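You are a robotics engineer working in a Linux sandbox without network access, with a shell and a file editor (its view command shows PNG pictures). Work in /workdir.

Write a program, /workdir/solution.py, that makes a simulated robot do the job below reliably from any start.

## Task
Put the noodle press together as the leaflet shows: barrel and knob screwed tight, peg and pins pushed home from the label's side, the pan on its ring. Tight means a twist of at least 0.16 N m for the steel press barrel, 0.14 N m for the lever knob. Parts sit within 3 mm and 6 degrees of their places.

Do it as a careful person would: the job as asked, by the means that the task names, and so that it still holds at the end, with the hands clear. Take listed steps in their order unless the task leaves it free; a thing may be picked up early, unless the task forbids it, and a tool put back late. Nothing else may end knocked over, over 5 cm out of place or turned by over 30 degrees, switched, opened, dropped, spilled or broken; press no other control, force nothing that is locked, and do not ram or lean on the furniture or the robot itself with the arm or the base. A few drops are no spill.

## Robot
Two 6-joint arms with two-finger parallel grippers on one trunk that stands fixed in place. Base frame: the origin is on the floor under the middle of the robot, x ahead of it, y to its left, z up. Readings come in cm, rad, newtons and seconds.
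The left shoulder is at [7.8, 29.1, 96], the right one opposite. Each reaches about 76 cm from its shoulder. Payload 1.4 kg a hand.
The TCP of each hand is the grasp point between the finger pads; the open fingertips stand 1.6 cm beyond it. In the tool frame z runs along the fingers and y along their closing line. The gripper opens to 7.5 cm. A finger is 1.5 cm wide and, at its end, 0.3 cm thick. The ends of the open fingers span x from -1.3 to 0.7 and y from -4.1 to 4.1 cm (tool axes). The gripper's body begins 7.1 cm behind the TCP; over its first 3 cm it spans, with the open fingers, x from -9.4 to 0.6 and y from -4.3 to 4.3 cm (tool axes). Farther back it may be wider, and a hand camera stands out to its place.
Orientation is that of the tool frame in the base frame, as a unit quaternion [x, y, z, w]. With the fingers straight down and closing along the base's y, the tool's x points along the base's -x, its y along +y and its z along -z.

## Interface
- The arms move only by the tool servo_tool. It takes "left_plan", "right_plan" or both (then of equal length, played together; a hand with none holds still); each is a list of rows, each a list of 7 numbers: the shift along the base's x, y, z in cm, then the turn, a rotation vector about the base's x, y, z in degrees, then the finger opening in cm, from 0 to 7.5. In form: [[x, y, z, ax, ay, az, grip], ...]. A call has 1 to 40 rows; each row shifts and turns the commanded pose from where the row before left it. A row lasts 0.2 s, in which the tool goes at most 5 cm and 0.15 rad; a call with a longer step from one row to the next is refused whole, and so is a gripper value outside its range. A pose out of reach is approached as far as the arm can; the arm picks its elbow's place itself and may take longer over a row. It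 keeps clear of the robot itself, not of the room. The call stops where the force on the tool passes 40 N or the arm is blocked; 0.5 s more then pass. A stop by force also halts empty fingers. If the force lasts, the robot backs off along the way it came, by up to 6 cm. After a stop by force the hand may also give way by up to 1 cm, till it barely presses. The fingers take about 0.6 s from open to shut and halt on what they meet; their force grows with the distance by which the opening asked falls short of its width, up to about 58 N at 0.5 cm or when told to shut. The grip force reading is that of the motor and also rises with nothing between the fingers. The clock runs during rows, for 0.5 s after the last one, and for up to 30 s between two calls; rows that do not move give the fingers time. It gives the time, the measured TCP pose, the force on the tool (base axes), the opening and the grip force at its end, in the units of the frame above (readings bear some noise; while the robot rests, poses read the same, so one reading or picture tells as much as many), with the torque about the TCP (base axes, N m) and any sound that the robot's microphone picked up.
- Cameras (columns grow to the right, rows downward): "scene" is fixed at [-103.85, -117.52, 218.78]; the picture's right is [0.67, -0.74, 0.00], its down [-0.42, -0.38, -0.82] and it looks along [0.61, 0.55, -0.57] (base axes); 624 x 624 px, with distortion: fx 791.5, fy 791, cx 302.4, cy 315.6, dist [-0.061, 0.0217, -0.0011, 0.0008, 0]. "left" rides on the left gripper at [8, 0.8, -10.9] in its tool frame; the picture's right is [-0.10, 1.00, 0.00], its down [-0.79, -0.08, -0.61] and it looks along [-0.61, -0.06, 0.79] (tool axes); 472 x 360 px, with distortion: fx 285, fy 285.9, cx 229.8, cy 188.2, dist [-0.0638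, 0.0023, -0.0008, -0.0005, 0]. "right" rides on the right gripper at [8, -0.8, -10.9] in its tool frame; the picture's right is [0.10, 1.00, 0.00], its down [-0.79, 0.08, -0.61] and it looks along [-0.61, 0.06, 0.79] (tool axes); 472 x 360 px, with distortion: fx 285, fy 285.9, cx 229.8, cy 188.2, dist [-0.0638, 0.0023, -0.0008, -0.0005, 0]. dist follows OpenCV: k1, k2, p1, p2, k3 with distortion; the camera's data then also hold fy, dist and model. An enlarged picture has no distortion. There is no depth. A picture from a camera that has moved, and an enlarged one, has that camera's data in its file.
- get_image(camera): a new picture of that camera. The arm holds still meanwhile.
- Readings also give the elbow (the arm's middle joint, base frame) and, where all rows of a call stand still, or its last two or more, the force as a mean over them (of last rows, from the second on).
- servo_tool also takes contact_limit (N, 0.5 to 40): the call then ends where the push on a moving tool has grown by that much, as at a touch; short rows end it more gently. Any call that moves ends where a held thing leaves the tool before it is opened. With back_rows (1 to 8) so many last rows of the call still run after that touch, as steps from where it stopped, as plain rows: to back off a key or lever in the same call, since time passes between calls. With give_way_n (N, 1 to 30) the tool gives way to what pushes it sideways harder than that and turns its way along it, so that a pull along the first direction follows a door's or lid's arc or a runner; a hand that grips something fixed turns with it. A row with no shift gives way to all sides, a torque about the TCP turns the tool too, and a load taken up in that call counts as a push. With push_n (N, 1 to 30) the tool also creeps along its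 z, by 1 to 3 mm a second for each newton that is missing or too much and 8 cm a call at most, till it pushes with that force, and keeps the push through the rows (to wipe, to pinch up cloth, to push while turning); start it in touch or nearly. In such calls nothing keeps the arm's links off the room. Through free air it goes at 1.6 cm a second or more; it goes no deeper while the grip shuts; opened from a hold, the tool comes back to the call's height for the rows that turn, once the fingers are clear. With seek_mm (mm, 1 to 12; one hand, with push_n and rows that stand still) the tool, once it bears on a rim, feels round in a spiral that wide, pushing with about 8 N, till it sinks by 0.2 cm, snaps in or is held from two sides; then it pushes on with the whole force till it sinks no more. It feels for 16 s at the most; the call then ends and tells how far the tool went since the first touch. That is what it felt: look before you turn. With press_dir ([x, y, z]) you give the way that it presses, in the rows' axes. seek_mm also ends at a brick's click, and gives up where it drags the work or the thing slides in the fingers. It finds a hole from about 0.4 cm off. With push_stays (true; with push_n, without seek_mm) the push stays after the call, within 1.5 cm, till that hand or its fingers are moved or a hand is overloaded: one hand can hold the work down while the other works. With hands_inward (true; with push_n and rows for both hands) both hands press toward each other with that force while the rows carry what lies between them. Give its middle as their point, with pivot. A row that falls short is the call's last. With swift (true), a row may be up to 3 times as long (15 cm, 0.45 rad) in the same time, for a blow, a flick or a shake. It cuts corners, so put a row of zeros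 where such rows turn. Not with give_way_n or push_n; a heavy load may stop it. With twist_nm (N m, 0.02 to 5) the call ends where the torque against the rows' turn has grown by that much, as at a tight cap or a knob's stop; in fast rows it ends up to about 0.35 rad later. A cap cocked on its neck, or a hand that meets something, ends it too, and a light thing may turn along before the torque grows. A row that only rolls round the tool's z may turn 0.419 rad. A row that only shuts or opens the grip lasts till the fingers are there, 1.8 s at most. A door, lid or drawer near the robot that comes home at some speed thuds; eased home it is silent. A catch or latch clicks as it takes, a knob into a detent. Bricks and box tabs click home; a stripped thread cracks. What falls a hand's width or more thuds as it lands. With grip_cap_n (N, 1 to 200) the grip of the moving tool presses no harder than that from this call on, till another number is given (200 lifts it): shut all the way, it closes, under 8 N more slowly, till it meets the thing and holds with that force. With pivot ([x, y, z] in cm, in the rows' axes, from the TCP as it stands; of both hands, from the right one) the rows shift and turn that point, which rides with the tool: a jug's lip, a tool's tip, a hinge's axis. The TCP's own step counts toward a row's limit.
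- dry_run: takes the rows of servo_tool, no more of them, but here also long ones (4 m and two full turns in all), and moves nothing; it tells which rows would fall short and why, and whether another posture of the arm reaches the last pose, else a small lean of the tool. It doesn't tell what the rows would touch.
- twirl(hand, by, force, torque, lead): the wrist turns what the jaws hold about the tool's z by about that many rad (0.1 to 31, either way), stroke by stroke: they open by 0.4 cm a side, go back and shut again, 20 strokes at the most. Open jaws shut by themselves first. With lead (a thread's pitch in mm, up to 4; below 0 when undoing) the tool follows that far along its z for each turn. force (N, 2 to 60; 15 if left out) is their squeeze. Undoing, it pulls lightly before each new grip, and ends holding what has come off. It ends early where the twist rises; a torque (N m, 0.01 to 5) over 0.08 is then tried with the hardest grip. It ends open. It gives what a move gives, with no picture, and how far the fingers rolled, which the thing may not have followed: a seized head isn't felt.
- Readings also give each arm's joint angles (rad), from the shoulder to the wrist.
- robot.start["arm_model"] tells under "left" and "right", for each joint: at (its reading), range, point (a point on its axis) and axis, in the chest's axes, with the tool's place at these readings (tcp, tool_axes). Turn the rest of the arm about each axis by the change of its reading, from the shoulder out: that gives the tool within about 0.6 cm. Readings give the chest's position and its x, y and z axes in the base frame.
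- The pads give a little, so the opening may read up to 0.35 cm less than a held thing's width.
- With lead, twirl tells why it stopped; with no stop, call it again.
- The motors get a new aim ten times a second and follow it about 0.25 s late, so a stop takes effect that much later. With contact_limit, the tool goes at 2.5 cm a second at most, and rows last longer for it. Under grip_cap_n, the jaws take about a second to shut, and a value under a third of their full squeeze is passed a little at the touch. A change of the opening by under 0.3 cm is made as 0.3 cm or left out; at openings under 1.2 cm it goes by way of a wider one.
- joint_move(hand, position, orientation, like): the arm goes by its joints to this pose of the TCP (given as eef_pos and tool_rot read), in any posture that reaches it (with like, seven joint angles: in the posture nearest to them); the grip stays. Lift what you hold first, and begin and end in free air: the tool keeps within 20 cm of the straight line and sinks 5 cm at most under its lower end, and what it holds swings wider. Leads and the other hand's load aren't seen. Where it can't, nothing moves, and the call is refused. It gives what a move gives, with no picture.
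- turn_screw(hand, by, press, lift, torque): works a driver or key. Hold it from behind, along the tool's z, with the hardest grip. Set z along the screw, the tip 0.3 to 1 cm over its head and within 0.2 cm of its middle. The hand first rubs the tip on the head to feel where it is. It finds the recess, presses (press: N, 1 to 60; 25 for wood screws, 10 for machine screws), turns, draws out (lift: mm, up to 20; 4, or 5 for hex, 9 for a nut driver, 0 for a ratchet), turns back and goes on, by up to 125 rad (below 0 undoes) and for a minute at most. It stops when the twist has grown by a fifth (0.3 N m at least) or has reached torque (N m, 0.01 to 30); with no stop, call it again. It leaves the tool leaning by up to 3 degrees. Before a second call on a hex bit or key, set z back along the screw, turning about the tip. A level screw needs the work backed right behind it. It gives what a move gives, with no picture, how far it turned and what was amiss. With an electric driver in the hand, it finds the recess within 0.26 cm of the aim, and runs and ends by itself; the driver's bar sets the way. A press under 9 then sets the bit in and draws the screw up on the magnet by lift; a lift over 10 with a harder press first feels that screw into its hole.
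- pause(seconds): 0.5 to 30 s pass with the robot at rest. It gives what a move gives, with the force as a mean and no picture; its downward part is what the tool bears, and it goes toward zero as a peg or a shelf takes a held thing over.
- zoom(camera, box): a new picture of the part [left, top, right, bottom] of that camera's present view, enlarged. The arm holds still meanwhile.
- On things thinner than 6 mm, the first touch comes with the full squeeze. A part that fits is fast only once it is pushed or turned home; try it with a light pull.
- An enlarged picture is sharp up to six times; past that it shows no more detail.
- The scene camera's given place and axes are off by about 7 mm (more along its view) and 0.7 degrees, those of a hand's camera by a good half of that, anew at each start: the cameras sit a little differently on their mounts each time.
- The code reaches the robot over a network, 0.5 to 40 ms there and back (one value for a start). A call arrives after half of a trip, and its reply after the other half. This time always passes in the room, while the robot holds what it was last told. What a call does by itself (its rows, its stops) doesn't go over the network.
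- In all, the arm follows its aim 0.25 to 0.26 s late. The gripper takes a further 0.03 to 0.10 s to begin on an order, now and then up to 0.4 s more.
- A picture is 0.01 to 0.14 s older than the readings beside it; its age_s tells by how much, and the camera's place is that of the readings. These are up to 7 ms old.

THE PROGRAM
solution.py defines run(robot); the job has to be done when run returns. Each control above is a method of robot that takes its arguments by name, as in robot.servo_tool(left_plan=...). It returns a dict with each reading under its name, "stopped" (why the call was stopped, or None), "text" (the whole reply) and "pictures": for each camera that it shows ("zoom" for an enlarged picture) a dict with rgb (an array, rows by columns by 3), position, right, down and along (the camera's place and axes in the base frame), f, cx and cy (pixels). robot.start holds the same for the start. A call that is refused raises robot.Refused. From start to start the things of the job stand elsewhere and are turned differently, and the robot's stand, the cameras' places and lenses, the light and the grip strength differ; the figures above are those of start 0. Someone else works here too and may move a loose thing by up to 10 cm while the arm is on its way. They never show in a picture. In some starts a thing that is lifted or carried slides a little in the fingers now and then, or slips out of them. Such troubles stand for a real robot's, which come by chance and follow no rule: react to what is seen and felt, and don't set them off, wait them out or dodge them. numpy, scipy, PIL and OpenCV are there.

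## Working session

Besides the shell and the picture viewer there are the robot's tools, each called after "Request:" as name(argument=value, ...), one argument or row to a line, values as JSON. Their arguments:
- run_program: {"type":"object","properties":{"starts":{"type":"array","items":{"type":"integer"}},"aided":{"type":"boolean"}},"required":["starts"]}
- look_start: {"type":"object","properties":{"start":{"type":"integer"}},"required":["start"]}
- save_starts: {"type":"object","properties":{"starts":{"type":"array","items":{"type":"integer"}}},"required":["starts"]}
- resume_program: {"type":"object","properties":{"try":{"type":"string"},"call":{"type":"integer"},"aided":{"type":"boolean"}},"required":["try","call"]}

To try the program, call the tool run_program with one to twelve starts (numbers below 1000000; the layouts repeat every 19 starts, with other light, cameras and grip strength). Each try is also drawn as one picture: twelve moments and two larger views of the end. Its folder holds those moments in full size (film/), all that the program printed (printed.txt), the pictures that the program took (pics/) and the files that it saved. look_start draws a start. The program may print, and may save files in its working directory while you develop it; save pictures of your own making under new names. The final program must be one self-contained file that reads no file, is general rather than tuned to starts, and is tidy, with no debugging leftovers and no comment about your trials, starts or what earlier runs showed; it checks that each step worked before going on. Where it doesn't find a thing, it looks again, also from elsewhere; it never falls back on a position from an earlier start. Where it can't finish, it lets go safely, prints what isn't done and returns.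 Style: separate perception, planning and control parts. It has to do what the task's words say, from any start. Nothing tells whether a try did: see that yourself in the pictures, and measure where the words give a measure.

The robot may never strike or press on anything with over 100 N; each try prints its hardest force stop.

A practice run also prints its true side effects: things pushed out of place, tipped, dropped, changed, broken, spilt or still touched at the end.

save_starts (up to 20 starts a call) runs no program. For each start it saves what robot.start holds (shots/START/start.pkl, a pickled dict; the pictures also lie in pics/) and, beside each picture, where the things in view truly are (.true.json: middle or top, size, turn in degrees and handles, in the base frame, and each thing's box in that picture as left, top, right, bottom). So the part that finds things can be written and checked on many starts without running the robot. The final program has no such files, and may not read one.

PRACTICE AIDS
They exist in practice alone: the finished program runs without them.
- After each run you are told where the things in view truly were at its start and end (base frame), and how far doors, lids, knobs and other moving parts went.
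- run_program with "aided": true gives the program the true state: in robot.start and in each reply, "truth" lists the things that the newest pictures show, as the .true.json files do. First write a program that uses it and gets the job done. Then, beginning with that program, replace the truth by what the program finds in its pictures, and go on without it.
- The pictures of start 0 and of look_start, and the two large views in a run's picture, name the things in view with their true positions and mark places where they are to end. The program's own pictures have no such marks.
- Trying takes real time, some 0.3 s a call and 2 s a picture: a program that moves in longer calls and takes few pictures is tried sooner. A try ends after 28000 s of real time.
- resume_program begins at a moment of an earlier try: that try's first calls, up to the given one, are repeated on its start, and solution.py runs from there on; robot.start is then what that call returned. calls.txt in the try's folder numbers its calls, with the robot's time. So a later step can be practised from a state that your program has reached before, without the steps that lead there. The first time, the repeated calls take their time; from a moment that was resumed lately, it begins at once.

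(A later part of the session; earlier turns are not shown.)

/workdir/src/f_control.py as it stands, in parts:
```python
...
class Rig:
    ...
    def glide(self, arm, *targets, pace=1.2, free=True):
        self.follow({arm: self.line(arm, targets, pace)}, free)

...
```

Request:
run_program(
  starts=[0,1,3,6,7,14],
)

```text
start 0: the program ran to its end; ended at 478 s after 237 calls; force stops 0; side effects: np barrel is still touched; picture: runs/017_start0/film.png
truly, at the start (base frame, cm): noodle press stand middle [52.9, 15.2, 83.9], turned -87.0 degrees; brass noodle die middle [61.3, 42.9, 75.2], turned -36.0 degrees; forked plunger middle [52.4, 40.0, 79.0], turned 163.0 degrees; press upright middle [55.1, -18.6, 82.5], turned 0.0 degrees; press upright middle [36.4, 24.6, 82.5], turned -130.0 degrees; head block middle [34.7, 3.2, 74.9], turned -87.0 degrees; press lever middle [28.0, 31.1, 75.3], turned 93.0 degrees; long wooden peg middle [29.9, 10.4, 74.6], turned -104.0 degrees; red-headed steel pin middle [30.4, -24.8, 74.6], turned -137.0 degrees; red-headed steel pin middle [56.5, -25.8, 74.6], turned 82.0 degrees; small noodle pan middle [44.7, 57.0, 76.0], turned -162.0 degrees; steel press barrel middle [38.3, 40.7, 76.5], turned 119.0 degrees; lever knob middle [63.6, -7.6, 75.7], turned -87.0 degrees; pin rest middle [34.5, -10.0, 75.0], turned -90.0 degrees; slotted block middle [52.0, -7.0, 75.3], turned -90.0 degrees
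truly, at the end (base frame, cm): noodle press stand middle [43.6, 23.4, 83.9], turned -159.0 degrees; brass noodle die middle [39.8, 22.0, 86.0], turned -99.0 degrees; forked plunger middle [56.2, 10.7, 79.0], turned 157.0 degrees; press upright middle [55.1, -18.6, 82.5], turned 0.0 degrees; press upright middle [33.0, 54.0, 82.5], turned -90.0 degrees; head block middle [34.7, 3.2, 74.9], turned -87.0 degrees; press lever middle [43.3, 73.8, 75.3], turned -157.0 degrees; long wooden peg middle [40.9, -8.9, 74.6], turned 180.0 degrees; red-headed steel pin middle [30.4, -24.8, 74.6], turned -137.0 degrees; red-headed steel pin middle [56.5, -25.8, 74.6], turned 82.0 degrees; small noodle pan middle [44.7, 57.0, 76.0], turned -162.0 degrees; steel press barrel middle [39.8, 22.0, 89.6], turned 35.0 degrees; lever knob middle [63.6, -7.6, 75.7], turned -87.0 degrees; slotted block middle [52.0, -7.0, 75.3], turned -90.0 degrees; pin rest middle [34.5, -10.0, 75.0], turned -90.0 degrees; noodle press leaflet middle [80.0, 12.8, 87.3], turned -93.0 degrees
 0.2   0.    0.   -0.  ] part [-0.    0.02 -0.04  0.    0.    0.  ] slack [ 0.45  0.23 -0.33 -0.    0.01  0.  ]
[195] miss [ 0.01  0.01 -0.51  0.   -0.    0.  ]
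[196] aim -0.8 at [ 0.11 -0.03  0.83] deg [-0.1  -0.2  -0.12] F [-1.73 -0.64  1.2 ] w 4.75
[197] aim -0.4 at [ 0.02 -0.01  0.42] deg [-0.06 -0.11 -0.09] F [-1.18 -0.31  1.2 ] w 4.75
[198] aim +0.0 at [0.01 0.   0.02] deg [-0.05 -0.11 -0.1 ] F [-1.05 -1.42  1.7 ] w 4.75
[199] aim +0.4 at [-0.01  0.02 -0.03] deg [-0.02 -0.06 -0.1 ] F [-0.16 -1.65  4.5 ] w 4.75
[200] aim +0.8 at [-0.02  0.02 -0.06] deg [ 0.   -0.03 -0.09] F [ 0.23 -2.65  8.29] w 4.75
[207] CHECKPOINT die real 471 s
[207] fetch barrel left 1.11 [ 0.  0. -1.]
[209] refind barrel 0.6 237 [ 0.29  0.12 -0.02]
[212] grip barrel left 4.55 [-0.04  0.01  0.14  0.    0.    0.  ]
[213] line up barrel 0.6
[218] measure [(0.64, 627), (0.68, 333)] stand [-0.02 -0.1   0.2  -0.   -0.    0.  ] part [ 0.01  0.05 -0.14 -0.01 -0.02 -0.  ] slack [ 0.58 -0.22 -0.7   0.    0.01  0.  ]
[228] measure [(0.63, 635), (0.67, 338)] stand [ 0.02 -0.06  0.27 -0.   -0.   -0.  ] part [ 0.02  0.02 -0.    0.   -0.01  0.  ] slack [ 0.43 -0.18 -0.7   0.    0.01 -0.  ]
[228] miss [ 0.01 -0.07 -0.34  0.01  0.01  0.  ]
[228] CHECKPOINT barrel real 515 s
[229] aim -0.2 at [ 0.02 -0.07  0.12] deg [-0.19  0.34 -0.29] F [ 2.43 -3.8  -3.69] w 4.53
[230] aim +0.2 at [-0.05 -0.07  0.08] deg [-0.04  0.4  -0.15] F [ 0.77 -0.5   0.9 ] w 4.53
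[231] aim +0.6 at [-0.05 -0.06  0.05] deg [-0.01  0.41 -0.05] F [ 0.47 -0.16  3.2 ] w 4.53
[232] aim +1.0 at [-0.06 -0.04  0.02] deg [0.07 0.46 0.07] F [-0.67  0.81  6.8 ] w 4.53
[234] CHECKPOINT barrel on real 522 s
[235] !! [] the arm has no room for the strokes
time: 477.6
left_eef_pos: [39.65, 21.09, 90.44]
left_tool_rot: [0.939, 0.343, 0.03, -0.007]
left_contact_force: [3.7, -2.2, 0.5]
left_torque: [-0.07, -0.04, 0.03]
left_grip_width: 4.6
left_finger_force: 16.7
left_joint angles: [0.396, 0.215, 0.0, 1.904, 0.99, 1.621, -2.046]
left_elbow: [12.99, 27.12, 121.81]
right_eef_pos: [43.8, 9.53, 96.98]
right_tool_rot: [0.812, -0.277, -0.229, -0.46]
right_contact_force: [-3.0, -2.5, 0.0]
right_torque: [-0.09, 0.03, -0.07]
right_grip_width: 0.0
right_finger_force: 44.6
right_joint angles: [0.62, 0.531, 0.0, 1.503, 0.389, 0.677, -1.508]
right_elbow: [18.49, -21.09, 118.77]
chest position: [-0.01, -0.01, 96.02]
chest axes: [[1.0, 0.0, 0.0], [0.0, 1.0, 0.0], [0.0, 0.0, 1.0]]
fingers rolled: 0.052
strokes: 3
stopped: the arm has no room for the strokes

start 1: the program ran to its end; ended at 174 s after 68 calls; force stops 0; side effects: none; picture: runs/017_start1/film.png
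truly, at the start (base frame, cm): noodle press stand middle [54.1, 26.9, 83.9], turned 94.0 degrees; brass noodle die middle [31.6, 51.6, 75.2], turned -62.0 degrees; forked plunger middle [60.4, 7.5, 79.0], turned 64.0 degrees; press upright middle [31.9, -4.3, 82.5], turned -28.0 degrees; press upright middle [65.6, -12.3, 82.5], turned -102.0 degrees; head block middle [67.7, 1.0, 74.9], turned -164.0 degrees; press lever middle [34.5, 22.0, 75.3], turned -109.0 degrees; long wooden peg middle [44.8, 1.9, 74.6], turned 5.0 degrees; red-headed steel pin middle [55.4, -13.0, 74.6], turned -114.0 degrees; red-headed steel pin middle [49.3, -20.5, 74.6], turned -123.0 degrees; small noodle pan middle [59.0, 62.0, 76.0], turned 5.0 degrees; steel press barrel middle [44.6, 49.3, 76.5], turned -71.0 degrees; lever knob middle [40.3, -18.2, 75.7], turned -148.0 degrees; pin rest middle [39.5, -5.0, 75.0], turned -90.0 degrees; slotted block middle [57.0, -2.0, 75.3], turned -90.0 degrees
truly, at the end (base frame, cm): noodle press stand middle [54.1, 26.9, 83.9], turned 94.0 degrees; brass noodle die middle [31.6, 51.6, 75.2], turned -62.0 degrees; forked plunger middle [60.4, 7.5, 79.0], turned 64.0 degrees; press upright middle [31.9, -4.3, 82.5], turned -28.0 degrees; press upright middle [65.6, -12.3, 82.5], turned -102.0 degrees; head block middle [67.7, 1.0, 74.9], turned -164.0 degrees; press lever middle [34.5, 22.0, 75.3], turned -109.0 degrees; long wooden peg middle [44.8, 1.9, 74.6], turned 5.0 degrees; red-headed steel pin middle [55.4, -13.0, 74.6], turned -114.0 degrees; red-headed steel pin middle [49.3, -20.5, 74.6], turned -123.0 degrees; small noodle pan middle [59.0, 62.0, 76.0], turned 5.0 degrees; steel press barrel middle [44.6, 49.3, 76.5], turned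 -71.0 degrees; lever knob middle [40.3, -18.2, 75.7], turned -148.0 degrees; slotted block middle [57.0, -2.0, 75.3], turned -90.0 degrees; noodle press leaflet middle [84.6, 17.2, 87.3], turned -87.0 degrees; pin rest middle [39.5, -5.0, 75.0], turned -90.0 degrees
[63] calibrated [0.72 0.65 0.7  0.71 0.65 0.68 0.77 0.71 0.72 0.75 0.76 0.75]
[63] left [ 0.15  0.11 -1.03  0.62  0.26  0.37] [ 0.28  0.24 -0.45] [-0.04 -0.72 -0.  ] [ 0.2  -0.03 -0.16] [-0.19 -0.07 -0.11]
[63] right [-0.15  0.5  -0.42 -1.16 -0.74  3.79] [-0.24 -0.27  0.1 ] [ 0.01 -0.86 -0.  ] [-0.16 -0.07 -0.37] [0.06 0.09 0.18]
[63] [('stand', array([54.33, 27.1 ,  1.65])), ('leaflet', array([85.07, 17.36, -1.52])), ('pan', array([58.82, 65.84,  0.08])), ('lever', array([34.74, 22.16, -1.91])), ('block', array([57.23, -1.89,  1.57])), ('rest', array([39.7 , -4.88,  1.57])), ('upright', array([32.09, -4.13,  2.65])), ('upright', array([ 65.86, -12.18,   1.37])), ('plunger', array([60.63,  7.6 ,  1.1 ])), ('head', array([67.91,  1.14,  0.28])), ('die', array([31.87, 51.77,  1.03])), ('knob', array([ 40.47, -18.15,  -0.07])), ('peg', array([45.22, -1.34,  0.08])), ('pin', array([ 47.96, -19.31,  -2.12])), ('pin', array([ 53.91, -12.  ,  -1.99])), ('barrel', array([44.85, 49.37, -0.02]))] []
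[63] CHECKPOINT cal real 207 s
[63] TROUBLE no route for the stand
[64] TROUBLE no route for the stand
[65] TROUBLE no route for the stand
[66] TROUBLE no route for the stand
[67] TROUBLE no route for the stand
[68] TROUBLE no route for the stand
Traceback (most recent call last):
  File "solution.py", line 2272, in run
    job.persist(job.place_stand); checkpoint(job,'stand')
    ~~~~~~~~~~~^^^^^^^^^^^^^^^^^
  File "solution.py", line 2188, in persist
    return action(*arguments)
  File "solution.py", line 2094, in place_stand
    places, blocking = self.planner.stand_route()
                       ~~~~~~~~~~~~~~~~~~~~~~~~^^
  File "solution.py", line 1649, in stand_route
    raise Stuck("no route for the stand")
<run_path>.Stuck: no route for the stand

start 3: the program ran to its end; ended at 180 s after 68 calls; force stops 0; side effects: none; picture: runs/017_start3/film.png
truly, at the start (base frame, cm): noodle press stand middle [55.5, 28.0, 83.9], turned -90.0 degrees; brass noodle die middle [36.5, 18.5, 75.2], turned -77.0 degrees; forked plunger middle [68.1, 19.8, 79.0], turned 118.0 degrees; press upright middle [69.3, 3.5, 82.5], turned -97.0 degrees; press upright middle [31.9, 8.1, 82.5], turned 28.0 degrees; head block middle [54.7, -10.1, 74.9], turned -9.0 degrees; press lever middle [43.8, 26.5, 75.3], turned -84.0 degrees; long wooden peg middle [46.8, -6.8, 74.6], turned 14.0 degrees; red-headed steel pin middle [39.0, 0.0, 75.6], turned -90.0 degrees; red-headed steel pin middle [32.6, -10.9, 74.6], turned -98.0 degrees; small noodle pan middle [48.6, 65.1, 76.0], turned 111.0 degrees; steel press barrel middle [38.1, 50.5, 76.5], turned 31.0 degrees; lever knob middle [40.3, -13.6, 75.7], turned -7.0 degrees; pin rest middle [39.5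, 0.0, 75.0], turned -90.0 degrees; slotted block middle [57.0, 3.0, 75.3], turned -90.0 degrees
truly, at the end (base frame, cm): noodle press stand middle [55.5, 28.0, 83.9], turned -90.0 degrees; brass noodle die middle [36.5, 18.5, 75.2], turned -77.0 degrees; forked plunger middle [68.1, 19.8, 79.0], turned 118.0 degrees; press upright middle [69.3, 3.5, 82.5], turned -97.0 degrees; press upright middle [31.9, 8.1, 82.5], turned 28.0 degrees; head block middle [54.7, -10.1, 74.9], turned -9.0 degrees; press lever middle [43.8, 26.5, 75.3], turned -84.0 degrees; long wooden peg middle [46.8, -6.8, 74.6], turned 14.0 degrees; red-headed steel pin middle [39.0, 0.0, 75.6], turned -90.0 degrees; small noodle pan middle [48.6, 65.1, 76.0], turned 111.0 degrees; steel press barrel middle [38.1, 50.5, 76.5], turned 31.0 degrees; noodle press leaflet middle [84.4, 24.0, 87.3], turned -94.0 degrees; slotted block middle [57.0, 3.0, 75.3], turned -90.0 degrees; pin rest middle [39.5, 0.0, 75.0], turned -90.0 degrees
[63] calibrated [0.67 0.71 0.68 0.66 0.65 0.69 0.76 0.69 0.54 0.77 0.72 0.71]
[63] left [-0.05  0.26 -0.85 -0.02  1.32  0.43] [-0.24 -0.06 -0.28] [-0.11 -0.75  0.  ] [ 0.13  0.31 -0.48] [-0.16  0.   -0.03]
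[63] right [ 0.4   0.34 -0.48 -0.67 -0.24 -3.09] [0.05 0.1  0.17] [-0.2  -0.73  0.  ] [-0.53  0.65  0.18] [-0.3   0.19  0.19]
[63] [('stand', array([55.45, 28.35, -1.56])), ('leaflet', array([84.58, 24.55, -1.62])), ('pan', array([44.75, 64.03,  1.94])), ('lever', array([43.79, 26.75, -1.47])), ('block', array([57.1 ,  3.36,  1.58])), ('rest', array([39.6 ,  0.25,  1.58])), ('upright', array([69.37,  3.93,  1.46])), ('upright', array([31.99,  8.29,  0.5 ])), ('plunger', array([68.13, 20.22,  2.06])), ('head', array([54.94, -9.79, -0.15])), ('die', array([36.5 , 18.75,  0.76])), ('knob', array([ 40.48, -13.43,   0.1 ])), ('peg', array([47.83, -9.74,  0.26])), ('pin', array([37.26,  0.22, -1.57])), ('pin', array([ 30.88, -10.44,  -1.65])), ('barrel', array([37.9 , 50.77,  0.01]))] []
[63] CHECKPOINT cal real 209 s
[63] TROUBLE no route for the stand
[64] TROUBLE no route for the stand
[65] TROUBLE no route for the stand
[66] TROUBLE no route for the stand
[67] TROUBLE no route for the stand
[68] TROUBLE no route for the stand
Traceback (most recent call last):
  File "solution.py", line 2272, in run
    job.persist(job.place_stand); checkpoint(job,'stand')
    ~~~~~~~~~~~^^^^^^^^^^^^^^^^^
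  File "solution.py", line 2188, in persist
    return action(*arguments)
  File "solution.py", line 2094, in place_stand
    places, blocking = self.planner.stand_route()
                       ~~~~~~~~~~~~~~~~~~~~~~~~^^
  File "solution.py", line 1649, in stand_route
    raise Stuck("no route for the stand")
<run_path>.Stuck: no route for the stand

start 6: the program ran to its end; ended at 284 s after 120 calls; force stops 0; side effects: none; picture: runs/017_start6/film.png
truly, at the start (base frame, cm): noodle press stand middle [52.0, 23.8, 83.9], turned -94.0 degrees; brass noodle die middle [28.7, 19.8, 75.2], turned 119.0 degrees; forked plunger middle [36.1, 65.8, 79.0], turned -17.0 degrees; press upright middle [29.2, -4.5, 82.5], turned 93.0 degrees; press upright middle [49.9, -11.5, 82.5], turned -154.0 degrees; head block middle [74.6, -9.6, 74.9], turned -159.0 degrees; press lever middle [37.8, 44.0, 75.3], turned 91.0 degrees; long wooden peg middle [32.8, -20.9, 74.6], turned 119.0 degrees; red-headed steel pin middle [36.2, 21.8, 74.6], turned 150.0 degrees; red-headed steel pin middle [52.3, -20.3, 74.6], turned -78.0 degrees; small noodle pan middle [64.7, 61.7, 76.0], turned -74.0 degrees; steel press barrel middle [31.5, 57.5, 76.5], turned -113.0 degrees; lever knob middle [36.6, -28.8, 75.7], turned 76.0 degrees; pin rest middle [34.5, -5.0, 75.0], turned -90.0 degrees; slotted block middle [52.0, -2.0, 75.3], turned -90.0 degrees
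truly, at the end (base frame, cm): noodle press stand middle [52.0, 23.8, 83.9], turned -94.0 degrees; brass noodle die middle [32.4, 27.9, 75.2], turned 117.0 degrees; forked plunger middle [36.1, 65.8, 79.0], turned -17.0 degrees; press upright middle [29.2, -4.5, 82.5], turned 93.0 degrees; press upright middle [49.9, -11.5, 82.5], turned -154.0 degrees; head block middle [74.6, -9.6, 74.9], turned -159.0 degrees; press lever middle [49.9, 58.9, 75.3], turned -68.0 degrees; long wooden peg middle [32.8, -20.9, 74.6], turned 119.0 degrees; red-headed steel pin middle [41.9, 49.4, 74.7], turned 157.0 degrees; red-headed steel pin middle [52.3, -20.3, 74.6], turned -78.0 degrees; small noodle pan middle [64.7, 61.7, 76.0], turned -74.0 degrees; steel press barrel middle [31.5, 57.5, 76.5], turned -113.0 degrees; lever knob middle [36.6, -28.8, 75.7], turned 76.0 degrees
58])), ('upright', array([ 49.15, -11.06,   0.47])), ('upright', array([28.29, -4.35,  1.64])), ('plunger', array([34.24, 66.05,  2.86])), ('head', array([73.93, -8.8 ,  0.39])), ('die', array([27.47, 19.99,  1.04])), ('knob', array([ 36.16, -28.65,   0.17])), ('peg', array([ 35.09, -19.1 ,   2.09])), ('pin', array([36.  , 23.66,  2.74])), ('pin', array([ 49.85, -20.36,  -1.4 ])), ('barrel', array([29.74, 57.68,  0.  ]))] []
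[63] CHECKPOINT cal real 206 s
[63] route [50.74 24.28 -1.63] 16 ['lever', 'die', 'pin']
[63] relay lever left [48.   59.   -1.18] 3.88
[65] refind lever 0.82 195 [ 0.29  0.1  -0.  ]
[68] grip lever left 1.75 [ 0.06 -0.12  0.   -0.01 -0.   -0.  ]
[71] in hand (0.8529308818840895, 124) [-0.02 -0.01  0.04 -0.   -0.   -0.  ]
[77] refind lever 0.82 185 [0.49 0.28 0.01]
[77] route [50.74 24.28 -1.63] 16 ['die', 'pin']
[77] relay die left [33.   44.    0.52] 3.95
[79] refind die 0.0 234 [0. 0. 0.]
[79] refind die 0.22 231 [ 2.39  4.69 -0.21]
[79] TROUBLE the die is not where it was
[80] search ['die'] 3
[94] found [('barrel', array([29.74, 57.68,  0.  ]), np.float64(1.0)), ('die', array([31.02, 28.2 ,  1.03]), np.float64(-1.0))]
[94] route [50.74 24.28 -1.63] 16 ['pin', 'die']
[94] relay pin left [41.22 51.75  2.75] 3.98
[97] refind pin 0.59 114 [ 0.26 -0.05 -0.05]
[100] grip pin left 1.46 [-0.02 -0.05 -0.01 -0.    0.    0.  ]
[103] in hand (0.761582950260396, 132) [-0.03 -0.02  0.09  0.    0.01  0.01]
[109] refind pin 0.6 106 [-0.09 -0.34 -0.02]
[109] TROUBLE the barrel is not where it was
[110] search ['barrel'] 3
[117] found [('die', array([31.02, 28.2 ,  1.03]), np.float64(-1.0)), ('barrel', array([29.69, 57.55, -0.01]), np.float64(1.0))]
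[117] route [50.74 24.28 -1.63] 15 ['die']
[117] TROUBLE no way to take the die
[118] route [50.74 24.28 -1.63] 16 ['die']
[118] TROUBLE no way to take the die
[119] route [50.74 24.28 -1.63] 16 ['die']
[119] TROUBLE no way to take the die
[120] route [50.74 24.28 -1.63] 16 ['die']
[120] TROUBLE no way to take the die
Traceback (most recent call last):
  File "solution.py", line 2272, in run
    job.persist(job.place_stand); checkpoint(job,'stand')
    ~~~~~~~~~~~^^^^^^^^^^^^^^^^^
  File "solution.py", line 2188, in persist
    return action(*arguments)
  File "solution.py", line 2097, in place_stand
    self.relay(blocking[0], places)
    ~~~~~~~~~~^^^^^^^^^^^^^^^^^^^^^
  File "solution.py", line 2065, in relay
    raise Stuck("no way to take the " + body.kind)
<run_path>.Stuck: no way to take the die

start 7: the program ran to its end; ended at 457 s after 197 calls; force stops 0; side effects: none; picture: runs/017_start7/film.png
truly, at the start (base frame, cm): noodle press stand middle [54.3, 26.0, 83.9], turned -91.0 degrees; brass noodle die middle [48.4, 45.5, 75.2], turned -9.0 degrees; forked plunger middle [38.1, 58.0, 79.0], turned 164.0 degrees; press upright middle [67.1, -22.0, 82.5], turned 57.0 degrees; press upright middle [29.6, -11.0, 82.5], turned 147.0 degrees; head block middle [73.2, -7.9, 74.9], turned -122.0 degrees; press lever middle [34.8, 23.2, 75.3], turned -128.0 degrees; long wooden peg middle [34.6, 6.2, 75.6], turned -76.0 degrees; red-headed steel pin middle [40.8, -24.2, 74.6], turned -149.0 degrees; red-headed steel pin middle [25.4, 5.2, 74.6], turned 16.0 degrees; small noodle pan middle [71.0, 60.3, 76.0], turned 163.0 degrees; steel press barrel middle [39.7, 42.1, 76.5], turned 150.0 degrees; lever knob middle [40.4,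 -16.3, 75.7], turned -119.0 degrees
truly, at the end (base frame, cm): noodle press stand middle [42.0, 23.4, 83.9], turned -162.0 degrees; brass noodle die middle [38.2, 22.1, 85.9], turned 19.0 degrees; forked plunger middle [38.1, 58.0, 79.0], turned 164.0 degrees; press upright middle [67.1, -22.0, 82.5], turned 57.0 degrees; press upright middle [29.6, -11.0, 82.5], turned 147.0 degrees; head block middle [73.2, -7.9, 74.9], turned -122.0 degrees; press lever middle [37.3, 80.2, 75.3], turned -112.0 degrees; long wooden peg middle [30.8, 4.9, 75.8], turned -66.0 degrees; red-headed steel pin middle [40.8, -24.2, 74.6], turned -149.0 degrees; red-headed steel pin middle [24.7, 5.1, 74.7], turned 20.0 degrees; small noodle pan middle [71.0, 60.3, 76.0], turned 163.0 degrees; steel press barrel middle [38.2, 22.1, 89.6], turned 19.0 degrees; lever knob middle [40.4, -16.3, 75.7], turned -119.0 degrees; pin rest middle [34.0, 0.9, 75.0], turned -65.0 degrees; slotted block middle [52.0, -2.0, 75.3], turned -90.0 degrees; noodle press leaflet middle [81.7, 25.5, 87.3], turned -90.0 degrees
395)] stand [ 0.02 -0.01  0.13 -0.    0.    0.  ] part [ 0.   -0.    0.04 -0.    0.   -0.  ] slack [-0.16 -0.05  0.05  0.    0.   -0.  ]
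[157] miss [ 0.    0.06 -0.45  0.   -0.   -0.  ]
[158] aim -0.8 at [ 0.02 -0.11  0.81] deg [-0.11  0.02  0.03] F [ 1.23  0.86 -0.  ] w 4.77
[159] aim -0.4 at [-0.07 -0.04  0.59] deg [0.06 0.32 0.05] F [ 0.32 -0.31  1.2 ] w 4.77
[160] aim +0.0 at [-0.02  0.04  0.21] deg [ 0.07  0.12 -0.04] F [-0.44 -0.38 -0.1 ] w 4.77
[161] aim +0.4 at [-0.06  0.05 -0.01] deg [ 0.08  0.15 -0.03] F [-1.03 -0.91  3.1 ] w 4.77
[162] aim +0.8 at [-0.07  0.06 -0.02] deg [ 0.08  0.15 -0.03] F [-2.93  0.35  7.01] w 4.77
[169] CHECKPOINT die real 413 s
[169] fetch barrel left 1.17 [ 0.  0. -1.]
[171] refind barrel 0.67 225 [ 0.24  0.1  -0.  ]
[174] grip barrel left 4.42 [-0.05 -0.03  0.03  0.   -0.    0.  ]
[175] line up barrel 0.68
[179] measure [(0.64, 560), (0.72, 364)] stand [ 0.04 -0.04  0.21 -0.   -0.   -0.  ] part [-0.05  0.04 -0.05 -0.    0.   -0.  ] slack [ 0.01 -0.   -0.17  0.    0.01 -0.01]
[188] measure [(0.65, 571), (0.71, 353)] stand [-0.03  0.13  0.16  0.    0.    0.  ] part [-0.02 -0.02  0.04  0.    0.01 -0.  ] slack [ 0.   -0.07 -0.15 -0.    0.   -0.  ]
[188] miss [ 0.04  0.01 -0.21 -0.01  0.01  0.01]
[188] CHECKPOINT barrel real 457 s
[189] aim -0.2 at [ 0.04 -0.01  0.26] deg [0.34 0.01 0.02] F [ 4.53 -2.55 -5.9 ] w 4.42
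[190] aim +0.2 at [-0.01  0.02  0.11] deg [ 0.26  0.28 -0.07] F [-3.07  1.86  3.5 ] w 4.42
[191] aim +0.6 at [-0.    0.02  0.09] deg [ 0.01  0.45 -0.1 ] F [-3.26  2.55  7.5 ] w 4.42
[192] aim +1.0 at [0.01 0.03 0.1 ] deg [ 0.07  0.44 -0.07] F [-1.43  3.31 10.6 ] w 4.42
[194] CHECKPOINT barrel on real 466 s
time: 456.9
left_eef_pos: [38.13, 22.29, 90.11]
left_tool_rot: [0.932, 0.361, -0.004, -0.002]
left_contact_force: [1.6, -1.1, 1.2]
left_mean force: [1.24, -0.58, 2.16]
left_torque: [0.0, 0.07, 0.03]
left_grip_width: 7.5
left_finger_force: 0.0
left_joint angles: [0.354, 0.192, 0.0, 1.932, 1.026, 1.571, -2.049]
left_elbow: [12.59, 27.6, 121.91]
right_eef_pos: [35.65, 12.16, 91.08]
right_tool_rot: [0.862, -0.114, 0.076, -0.488]
right_contact_force: [0.3, -0.4, 2.7]
right_mean force: [0.87, -0.1, 2.7]
right_torque: [-0.1, 0.05, 0.04]
right_grip_width: 0.0
right_finger_force: 39.3
right_joint angles: [0.944, 0.377, 0.0, 2.176, -0.419, 1.279, -1.773]
right_elbow: [12.88, -20.5, 120.49]
chest position: [0.02, -0.0, 95.99]
chest axes: [[1.0, 0.0, 0.0], [0.0, 1.0, 0.0], [0.0, 0.0, 1.0]]
fingers rolled: 0.611
strokes: 4

start 14: the program ran to its end; ended at 376 s after 159 calls; force stops 0; side effects: none; picture: runs/017_start14/film.png
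truly, at the start (base frame, cm): noodle press stand middle [48.1, 32.6, 83.9], turned 0.0 degrees; brass noodle die middle [35.3, 65.5, 75.2], turned -70.0 degrees; forked plunger middle [46.0, 57.3, 79.0], turned 173.0 degrees; press upright middle [43.0, 14.5, 82.5], turned -179.0 degrees; press upright middle [51.6, 19.3, 82.5], turned 9.0 degrees; head block middle [61.0, 12.1, 74.9], turned 9.0 degrees; press lever middle [50.0, 48.2, 75.3], turned 16.0 degrees; long wooden peg middle [31.7, 10.8, 74.6], turned -85.0 degrees; red-headed steel pin middle [46.5, -7.2, 74.6], turned -69.0 degrees; red-headed steel pin middle [46.0, -15.0, 74.6], turned 38.0 degrees; small noodle pan middle [50.2, 74.4, 76.0], turned 110.0 degrees; steel press barrel middle [30.8, 46.1, 76.5], turned 177.0 degrees; lever knob middle [65.1, -9.6, 75.7], turned 42.0 degrees; pin rest middle [29.5, 0.0, 75.0], turned -90.0 degrees; slotted block middle [47.0, 3.0, 75.3], turned -90.0 degrees
truly, at the end (base frame, cm): noodle press stand middle [48.5, 30.9, 83.9], turned -55.0 degrees; brass noodle die middle [35.3, 65.5, 75.2], turned -70.0 degrees; forked plunger middle [46.0, 57.3, 79.0], turned 173.0 degrees; press upright middle [29.4, 79.7, 82.5], turned -113.0 degrees; press upright middle [28.9, 56.8, 82.5], turned -24.0 degrees; head block middle [61.0, 12.1, 74.9], turned 9.0 degrees; press lever middle [53.0, 52.8, 75.3], turned 14.0 degrees; red-headed steel pin middle [46.5, -7.2, 74.6], turned -69.0 degrees; small noodle pan middle [50.2, 74.4, 76.0], turned 110.0 degrees; steel press barrel middle [30.8, 46.1, 76.5], turned 177.0 degrees; slotted block middle [47.0, 3.0, 75.3], turned -90.0 degrees; noodle press leaflet middle [75.4, 26.3, 87.3], turned -91.0 degrees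; pin rest middle [29.5, 0.0, 75.0], turned -90.0 degrees
ay to take the head
[113] route [48.26 33.03 -0.  ] 37 ['peg']
[113] relay peg left [ 34.68 -10.18   1.96] 5.39
[115] refind peg 0.74 112 [ 0.   -0.04  0.01]
[118] grip peg left 1.48 [ 0.1  -0.05  0.06 -0.   -0.   -0.  ]
[121] in hand (0.7677065105060474, 79) [-0.16  0.05 -0.05 -0.    0.03  0.  ]
[127] refind peg 0.71 114 [-0.05  0.14 -0.  ]
[127] route [48.26 33.03 -0.  ] 33 []
[129] refind stand 0.73 274 [0.05 0.08 0.  ]
[133] grip stand left 3.6 [-0.1  -0.02  0.06 -0.    0.    0.  ]
[134] !! [] stopped in row 30 (left hand): the held thing left the tool; the commanded pose is now the measured one
[134] TROUBLE stopped in row 30 (left hand): the held thing left the tool; the commanded pose is now the measured one
[135] route [48.31 33.11  0.  ] 34 []
[137] refind stand 0.19 339 [-0.08  3.38 -0.05]
[137] refind stand 0.22 344 [ 2.62 -0.62 -0.42]
[137] TROUBLE the stand is not where it was
[138] search ['stand'] 3
[152] found [('barrel', array([30.91, 46.44,  0.01]), np.float64(1.0)), ('lever', array([53.14, 53.21,  0.25]), np.float64(1.0))]
[152] route [47.08 33.47 -0.49] 27 ['lever']
[152] TROUBLE no way to take the lever
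[153] route [47.08 33.47 -0.49] 28 []
[155] refind stand 0.73 285 [ 0.07  0.12 -0.  ]
[158] grip stand left 3.6 [-0.05  0.07  0.04  0.    0.    0.  ]
[159] !! [] stopped in row 32 (left hand): the held thing left the tool; the commanded pose is now the measured one
[159] TROUBLE stopped in row 32 (left hand): the held thing left the tool; the commanded pose is now the measured one
Traceback (most recent call last):
  File "solution.py", line 2272, in run
    job.persist(job.place_stand); checkpoint(job,'stand')
    ~~~~~~~~~~~^^^^^^^^^^^^^^^^^
  File "solution.py", line 2188, in persist
    return action(*arguments)
  File "solution.py", line 2099, in place_stand
    self.drag(*self.planner.strokes(places, first_only=True)[0])
    ~~~~~~~~~^^^^^^^^^^^^^^^^^^^^^^^^^^^^^^^^^^^^^^^^^^^^^^^^^^^
  File "solution.py", line 2079, in drag
    self.rig.follow({arm: path}, free=False)
    ~~~~~~~~~~~~~~~^^^^^^^^^^^^^^^^^^^^^^^^^
  File "solution.py", line 1800, in follow
    self.play({arm: arm.aims_along(path) for arm, path in paths.items()}, rest=int(free))
    ~~~~~~~~~^^^^^^^^^^^^^^^^^^^^^^^^^^^^^^^^^^^^^^^^^^^^^^^^^^^^^^^^^^^^^^^^^^^^^^^^^^^^
  File "solution.py", line 1795, in play
    raise Stuck(str(reply["stopped"]))
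<run_path>.Stuck: stopped in row 32 (left hand): the held thing left the tool; the commanded pose is now the measured one
```

```bash
cd /workdir
grep -v measure runs/017_start7/printed.txt | cut -c1-200 | sed -n 5,70p; grep -v measure runs/017_start0/printed.txt | cut -c1-200 | sed -n 5,70p
```

```text
[63] CHECKPOINT cal real 202 s
[63] route [54.07 26.04 -1.59] 19 ['lever']
[63] relay lever left [37.5  80.   -1.96] 3.61
[65] refind lever 0.74 206 [ 0.26 -0.05  0.  ]
[69] grip lever left 1.73 [-0.11  0.04  0.08 -0.01  0.    0.  ]
[72] in hand (0.7876233876268302, 201) [ 0.09  0.11 -0.14  0.02  0.   -0.01]
[79] refind lever 0.82 206 [-0.08  0.11 -0.  ]
[79] route [54.07 26.04 -1.59] 19 []
[81] refind stand 0.7 320 [0.14 0.   0.  ]
[86] grip stand left 3.58 [ 0.14  0.06  0.08  0.   -0.01  0.01]
[87] drag lag [-1.63 -0.15  0.21  0.03  0.04 -0.06]
[88] drag lag [-0.36  0.23  0.18  0.01  0.02 -0.02]
[90] relaxed [-0.35  0.26  0.15  0.01  0.02 -0.  ]
[95] refind stand 0.01 329 [0. 0. 0.]
[95] refind stand 0.21 328 [ 1.12 -3.75  0.37]
[95] TROUBLE the stand is not where it was
[96] search ['stand'] 3
[109] found [('pin', array([ 39.39, -22.52,  -2.57]), np.float64(1.0)), ('barrel', array([39.62, 42.21, -0.  ]), np.float64(1.0))]
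[109] route [44.74 19.68 -2.34] 9 []
[111] refind stand 0.77 310 [ 0.1   0.09 -0.  ]
[117] grip stand left 1.78 [-0.04  0.06  0.33  0.01 -0.02 -0.01]
[118] drag lag [-0.4   0.87  0.09  0.03  0.02 -0.11]
[119] drag lag [-0.16  0.85  0.11  0.03 -0.    0.02]
[121] relaxed [ 0.1   0.73  0.14  0.03 -0.01  0.05]
[126] refind stand 0.7 271 [0.23 0.2  0.02]
[126] TROUBLE the peg is not where it was
[127] search ['peg'] 3
[141] found [('barrel', array([39.62, 42.21, -0.  ]), np.float64(1.0)), ('peg', array([35.13,  7.22,  1.99]), np.float64(1.0))]
[141] CHECKPOINT stand real 372 s
[141] fetch die left 2.16 [ 0.17 -0.   -0.98]
[143] refind die 0.64 250 [0.19 0.16 0.01]
[148] grip die left 4.77 [-0.18 -0.01 -0.09  0.    0.01  0.  ]
[149] line up die 1.06
[157] miss [ 0.    0.06 -0.45  0.   -0.   -0.  ]
[158] aim -0.8 at [ 0.02 -0.11  0.81] deg [-0.11  0.02  0.03] F [ 1.23  0.86 -0.  ] w 4.77
[159] aim -0.4 at [-0.07 -0.04  0.59] deg [0.06 0.32 0.05] F [ 0.32 -0.31  1.2 ] w 4.77
[160] aim +0.0 at [-0.02  0.04  0.21] deg [ 0.07  0.12 -0.04] F [-0.44 -0.38 -0.1 ] w 4.77
[161] aim +0.4 at [-0.06  0.05 -0.01] deg [ 0.08  0.15 -0.03] F [-1.03 -0.91  3.1 ] w 4.77
[162] aim +0.8 at [-0.07  0.06 -0.02] deg [ 0.08  0.15 -0.03] F [-2.93  0.35  7.01] w 4.77
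[169] CHECKPOINT die real 413 s
[169] fetch barrel left 1.17 [ 0.  0. -1.]
[171] refind barrel 0.67 225 [ 0.24  0.1  -0.  ]
[174] grip barrel left 4.42 [-0.05 -0.03  0.03  0.   -0.    0.  ]
[175] line up barrel 0.68
[188] miss [ 0.04  0.01 -0.21 -0.01  0.01  0.01]
[188] CHECKPOINT barrel real 457 s
[189] aim -0.2 at [ 0.04 -0.01  0.26] deg [0.34 0.01 0.02] F [ 4.53 -2.55 -5.9 ] w 4.42
[190] aim +0.2 at [-0.01  0.02  0.11] deg [ 0.26  0.28 -0.07] F [-3.07  1.86  3.5 ] w 4.42
[191] aim +0.6 at [-0.    0.02  0.09] deg [ 0.01  0.45 -0.1 ] F [-3.26  2.55  7.5 ] w 4.42
[192] aim +1.0 at [0.01 0.03 0.1 ] deg [ 0.07  0.44 -0.07] F [-1.43  3.31 10.6 ] w 4.42
[194] CHECKPOINT barrel on real 466 s
time: 456.9
left_eef_pos: [38.13, 22.29, 90.11]
left_tool_rot: [0.932, 0.361, -0.004, -0.002]
left_contact_force: [1.6, -1.1, 1.2]
left_mean force: [1.24, -0.58, 2.16]
left_torque: [0.0, 0.07, 0.03]
left_grip_width: 7.5
left_finger_force: 0.0
left_joint angles: [0.354, 0.192, 0.0, 1.932, 1.026, 1.571, -2.049]
left_elbow: [12.59, 27.6, 121.91]
right_eef_pos: [35.65, 12.16, 91.08]
right_tool_rot: [0.862, -0.114, 0.076, -0.488]
right_contact_force: [0.3, -0.4, 2.7]
right_mean force: [0.87, -0.1, 2.7]
right_torque: [-0.1, 0.05, 0.04]
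[63] CHECKPOINT cal real 189 s
[63] route [51.68 15.44 -1.52] 21 ['lever', 'upright', 'peg']
[63] relay lever left [42.   74.   -2.75] 4.48
[65] refind lever 0.79 147 [ 0.24  0.17 -0.  ]
[69] grip lever left 1.74 [-0.02  0.09  0.09 -0.   -0.    0.01]
[72] in hand (0.7833356993901255, 145) [-0.04  0.06  0.01  0.    0.   -0.  ]
[81] refind lever 0.71 154 [0.09 0.51 0.  ]
[81] route [51.68 15.44 -1.52] 20 ['upright', 'peg']
[81] relay upright left [30.   50.    1.57] 3.0
[83] refind upright 0.79 136 [ 0.05 -0.01  0.  ]
[83] TROUBLE the barrel is not where it was
[84] search ['barrel'] 3
[98] found [('pin', array([ 57.  , -26.03,   1.46]), np.float64(1.0)), ('barrel', array([36.92, 40.94,  0.  ]), np.float64(1.0))]
[98] route [51.68 15.44 -1.52] 20 ['upright', 'peg']
[98] relay upright left [31.5  54.5   1.57] 2.98
[101] refind upright 0.78 187 [-0.04  0.03  0.01]
[105] grip upright left 1.56 [-0.03 -0.03  0.12 -0.    0.    0.  ]
[108] in hand (0.7354204450091598, 162) [-0.13  0.07 -0.    0.01 -0.    0.  ]
[114] refind upright 0.75 151 [ 0.03 -0.13 -0.01]
[114] route [51.68 15.44 -1.52] 22 ['peg']
[114] relay peg right [39.   -6.55  3.14] 38.75
[117] refind peg 0.76 116 [-0.67  0.02  0.  ]
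[123] grip peg right 1.45 [ 0.89 -0.84 -0.   -0.03 -0.   -0.03]
[126] in hand (0.667933154959201, 153) [ 0.15 -0.06  0.25 -0.    0.02 -0.01]
[133] refind peg 0.8 114 [ 0.31  1.02 -0.02]
[133] route [51.68 15.44 -1.52] 22 []
[135] refind stand 0.63 305 [-0.01  0.02 -0.  ]
[141] grip stand left 3.59 [-0.14  0.04 -0.05  0.    0.    0.  ]
[142] drag lag [-2.05  0.1   0.6   0.02  0.05 -0.04]
[143] drag lag [-0.5  -0.32  0.48 -0.01  0.02  0.01]
[145] relaxed [ 0.07 -0.47  0.49 -0.03  0.    0.01]
[150] refind stand 0.64 378 [ 0.05 -0.78  0.16]
[150] route [42.02 24.36 -2.64] 4 []
[152] refind stand 0.72 293 [ 0.05  0.05 -0.  ]
[156] grip stand left 1.78 [-0.04  0.02 -0.01 -0.   -0.    0.  ]
[157] drag lag [-0.11 -0.62 -0.04  0.01  0.   -0.09]
[158] drag lag [-0.35  0.37 -0.04  0.01  0.01 -0.  ]
[160] relaxed [-0.36  0.3  -0.04  0.    0.01 -0.01]
[165] refind stand 0.67 314 [-0.38  0.16  0.  ]
[165] CHECKPOINT stand real 399 s
[165] relay plunger left [55.5  11.    2.75] 3.39
[167] refind plunger 0.67 202 [ 0.18  0.03 -0.  ]
[171] grip plunger left 3.45 [-0.07 -0.02  0.    0.    0.   -0.  ]
[174] in hand (0.6351977639186727, 245) [-0.03  0.06  0.01  0.01 -0.   -0.  ]
[180] refind plunger 0.66 202 [-0.1   0.08 -0.  ]
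[180] fetch die left 2.23 [ 0.5  -0.   -0.87]
[182] refind die 0.65 229 [0.11 0.16 0.01]
[187] grip die left 4.75 [-0.08 -0.07  0.01 -0.01 -0.01 -0.01]
[188] line up die 1.11
[195] miss [ 0.01  0.01 -0.51  0.   -0.    0.  ]
[196] aim -0.8 at [ 0.11 -0.03  0.83] deg [-0.1  -0.2  -0.12] F [-1.73 -0.64  1.2 ] w 4.75
[197] aim -0.4 at [ 0.02 -0.01  0.42] deg [-0.06 -0.11 -0.09] F [-1.18 -0.31  1.2 ] w 4.75
[198] aim +0.0 at [0.01 0.   0.02] deg [-0.05 -0.11 -0.1 ] F [-1.05 -1.42  1.7 ] w 4.75
[199] aim +0.4 at [-0.01  0.02 -0.03] deg [-0.02 -0.06 -0.1 ] F [-0.16 -1.65  4.5 ] w 4.75
[200] aim +0.8 at [-0.02  0.02 -0.06] deg [ 0.   -0.03 -0.09] F [ 0.23 -2.65  8.29] w 4.75
[207] CHECKPOINT die real 471 s
[207] fetch barrel left 1.11 [ 0.  0. -1.]
[209] refind barrel 0.6 237 [ 0.29  0.12 -0.02]
[212] grip barrel left 4.55 [-0.04  0.01  0.14  0.    0.    0.  ]
[213] line up barrel 0.6
[228] miss [ 0.01 -0.07 -0.34  0.01  0.01  0.  ]
[228] CHECKPOINT barrel real 515 s
[229] aim -0.2 at [ 0.02 -0.07  0.12] deg [-0.19  0.34 -0.29] F [ 2.43 -3.8  -3.69] w 4.53
[230] aim +0.2 at [-0.05 -0.07  0.08] deg [-0.04  0.4  -0.15] F [ 0.77 -0.5   0.9 ] w 4.53
[231] aim +0.6 at [-0.05 -0.06  0.05] deg [-0.01  0.41 -0.05] F [ 0.47 -0.16  3.2 ] w 4.53
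[232] aim +1.0 at [-0.06 -0.04  0.02] deg [0.07 0.46 0.07] F [-0.67  0.81  6.8 ] w 4.53
```

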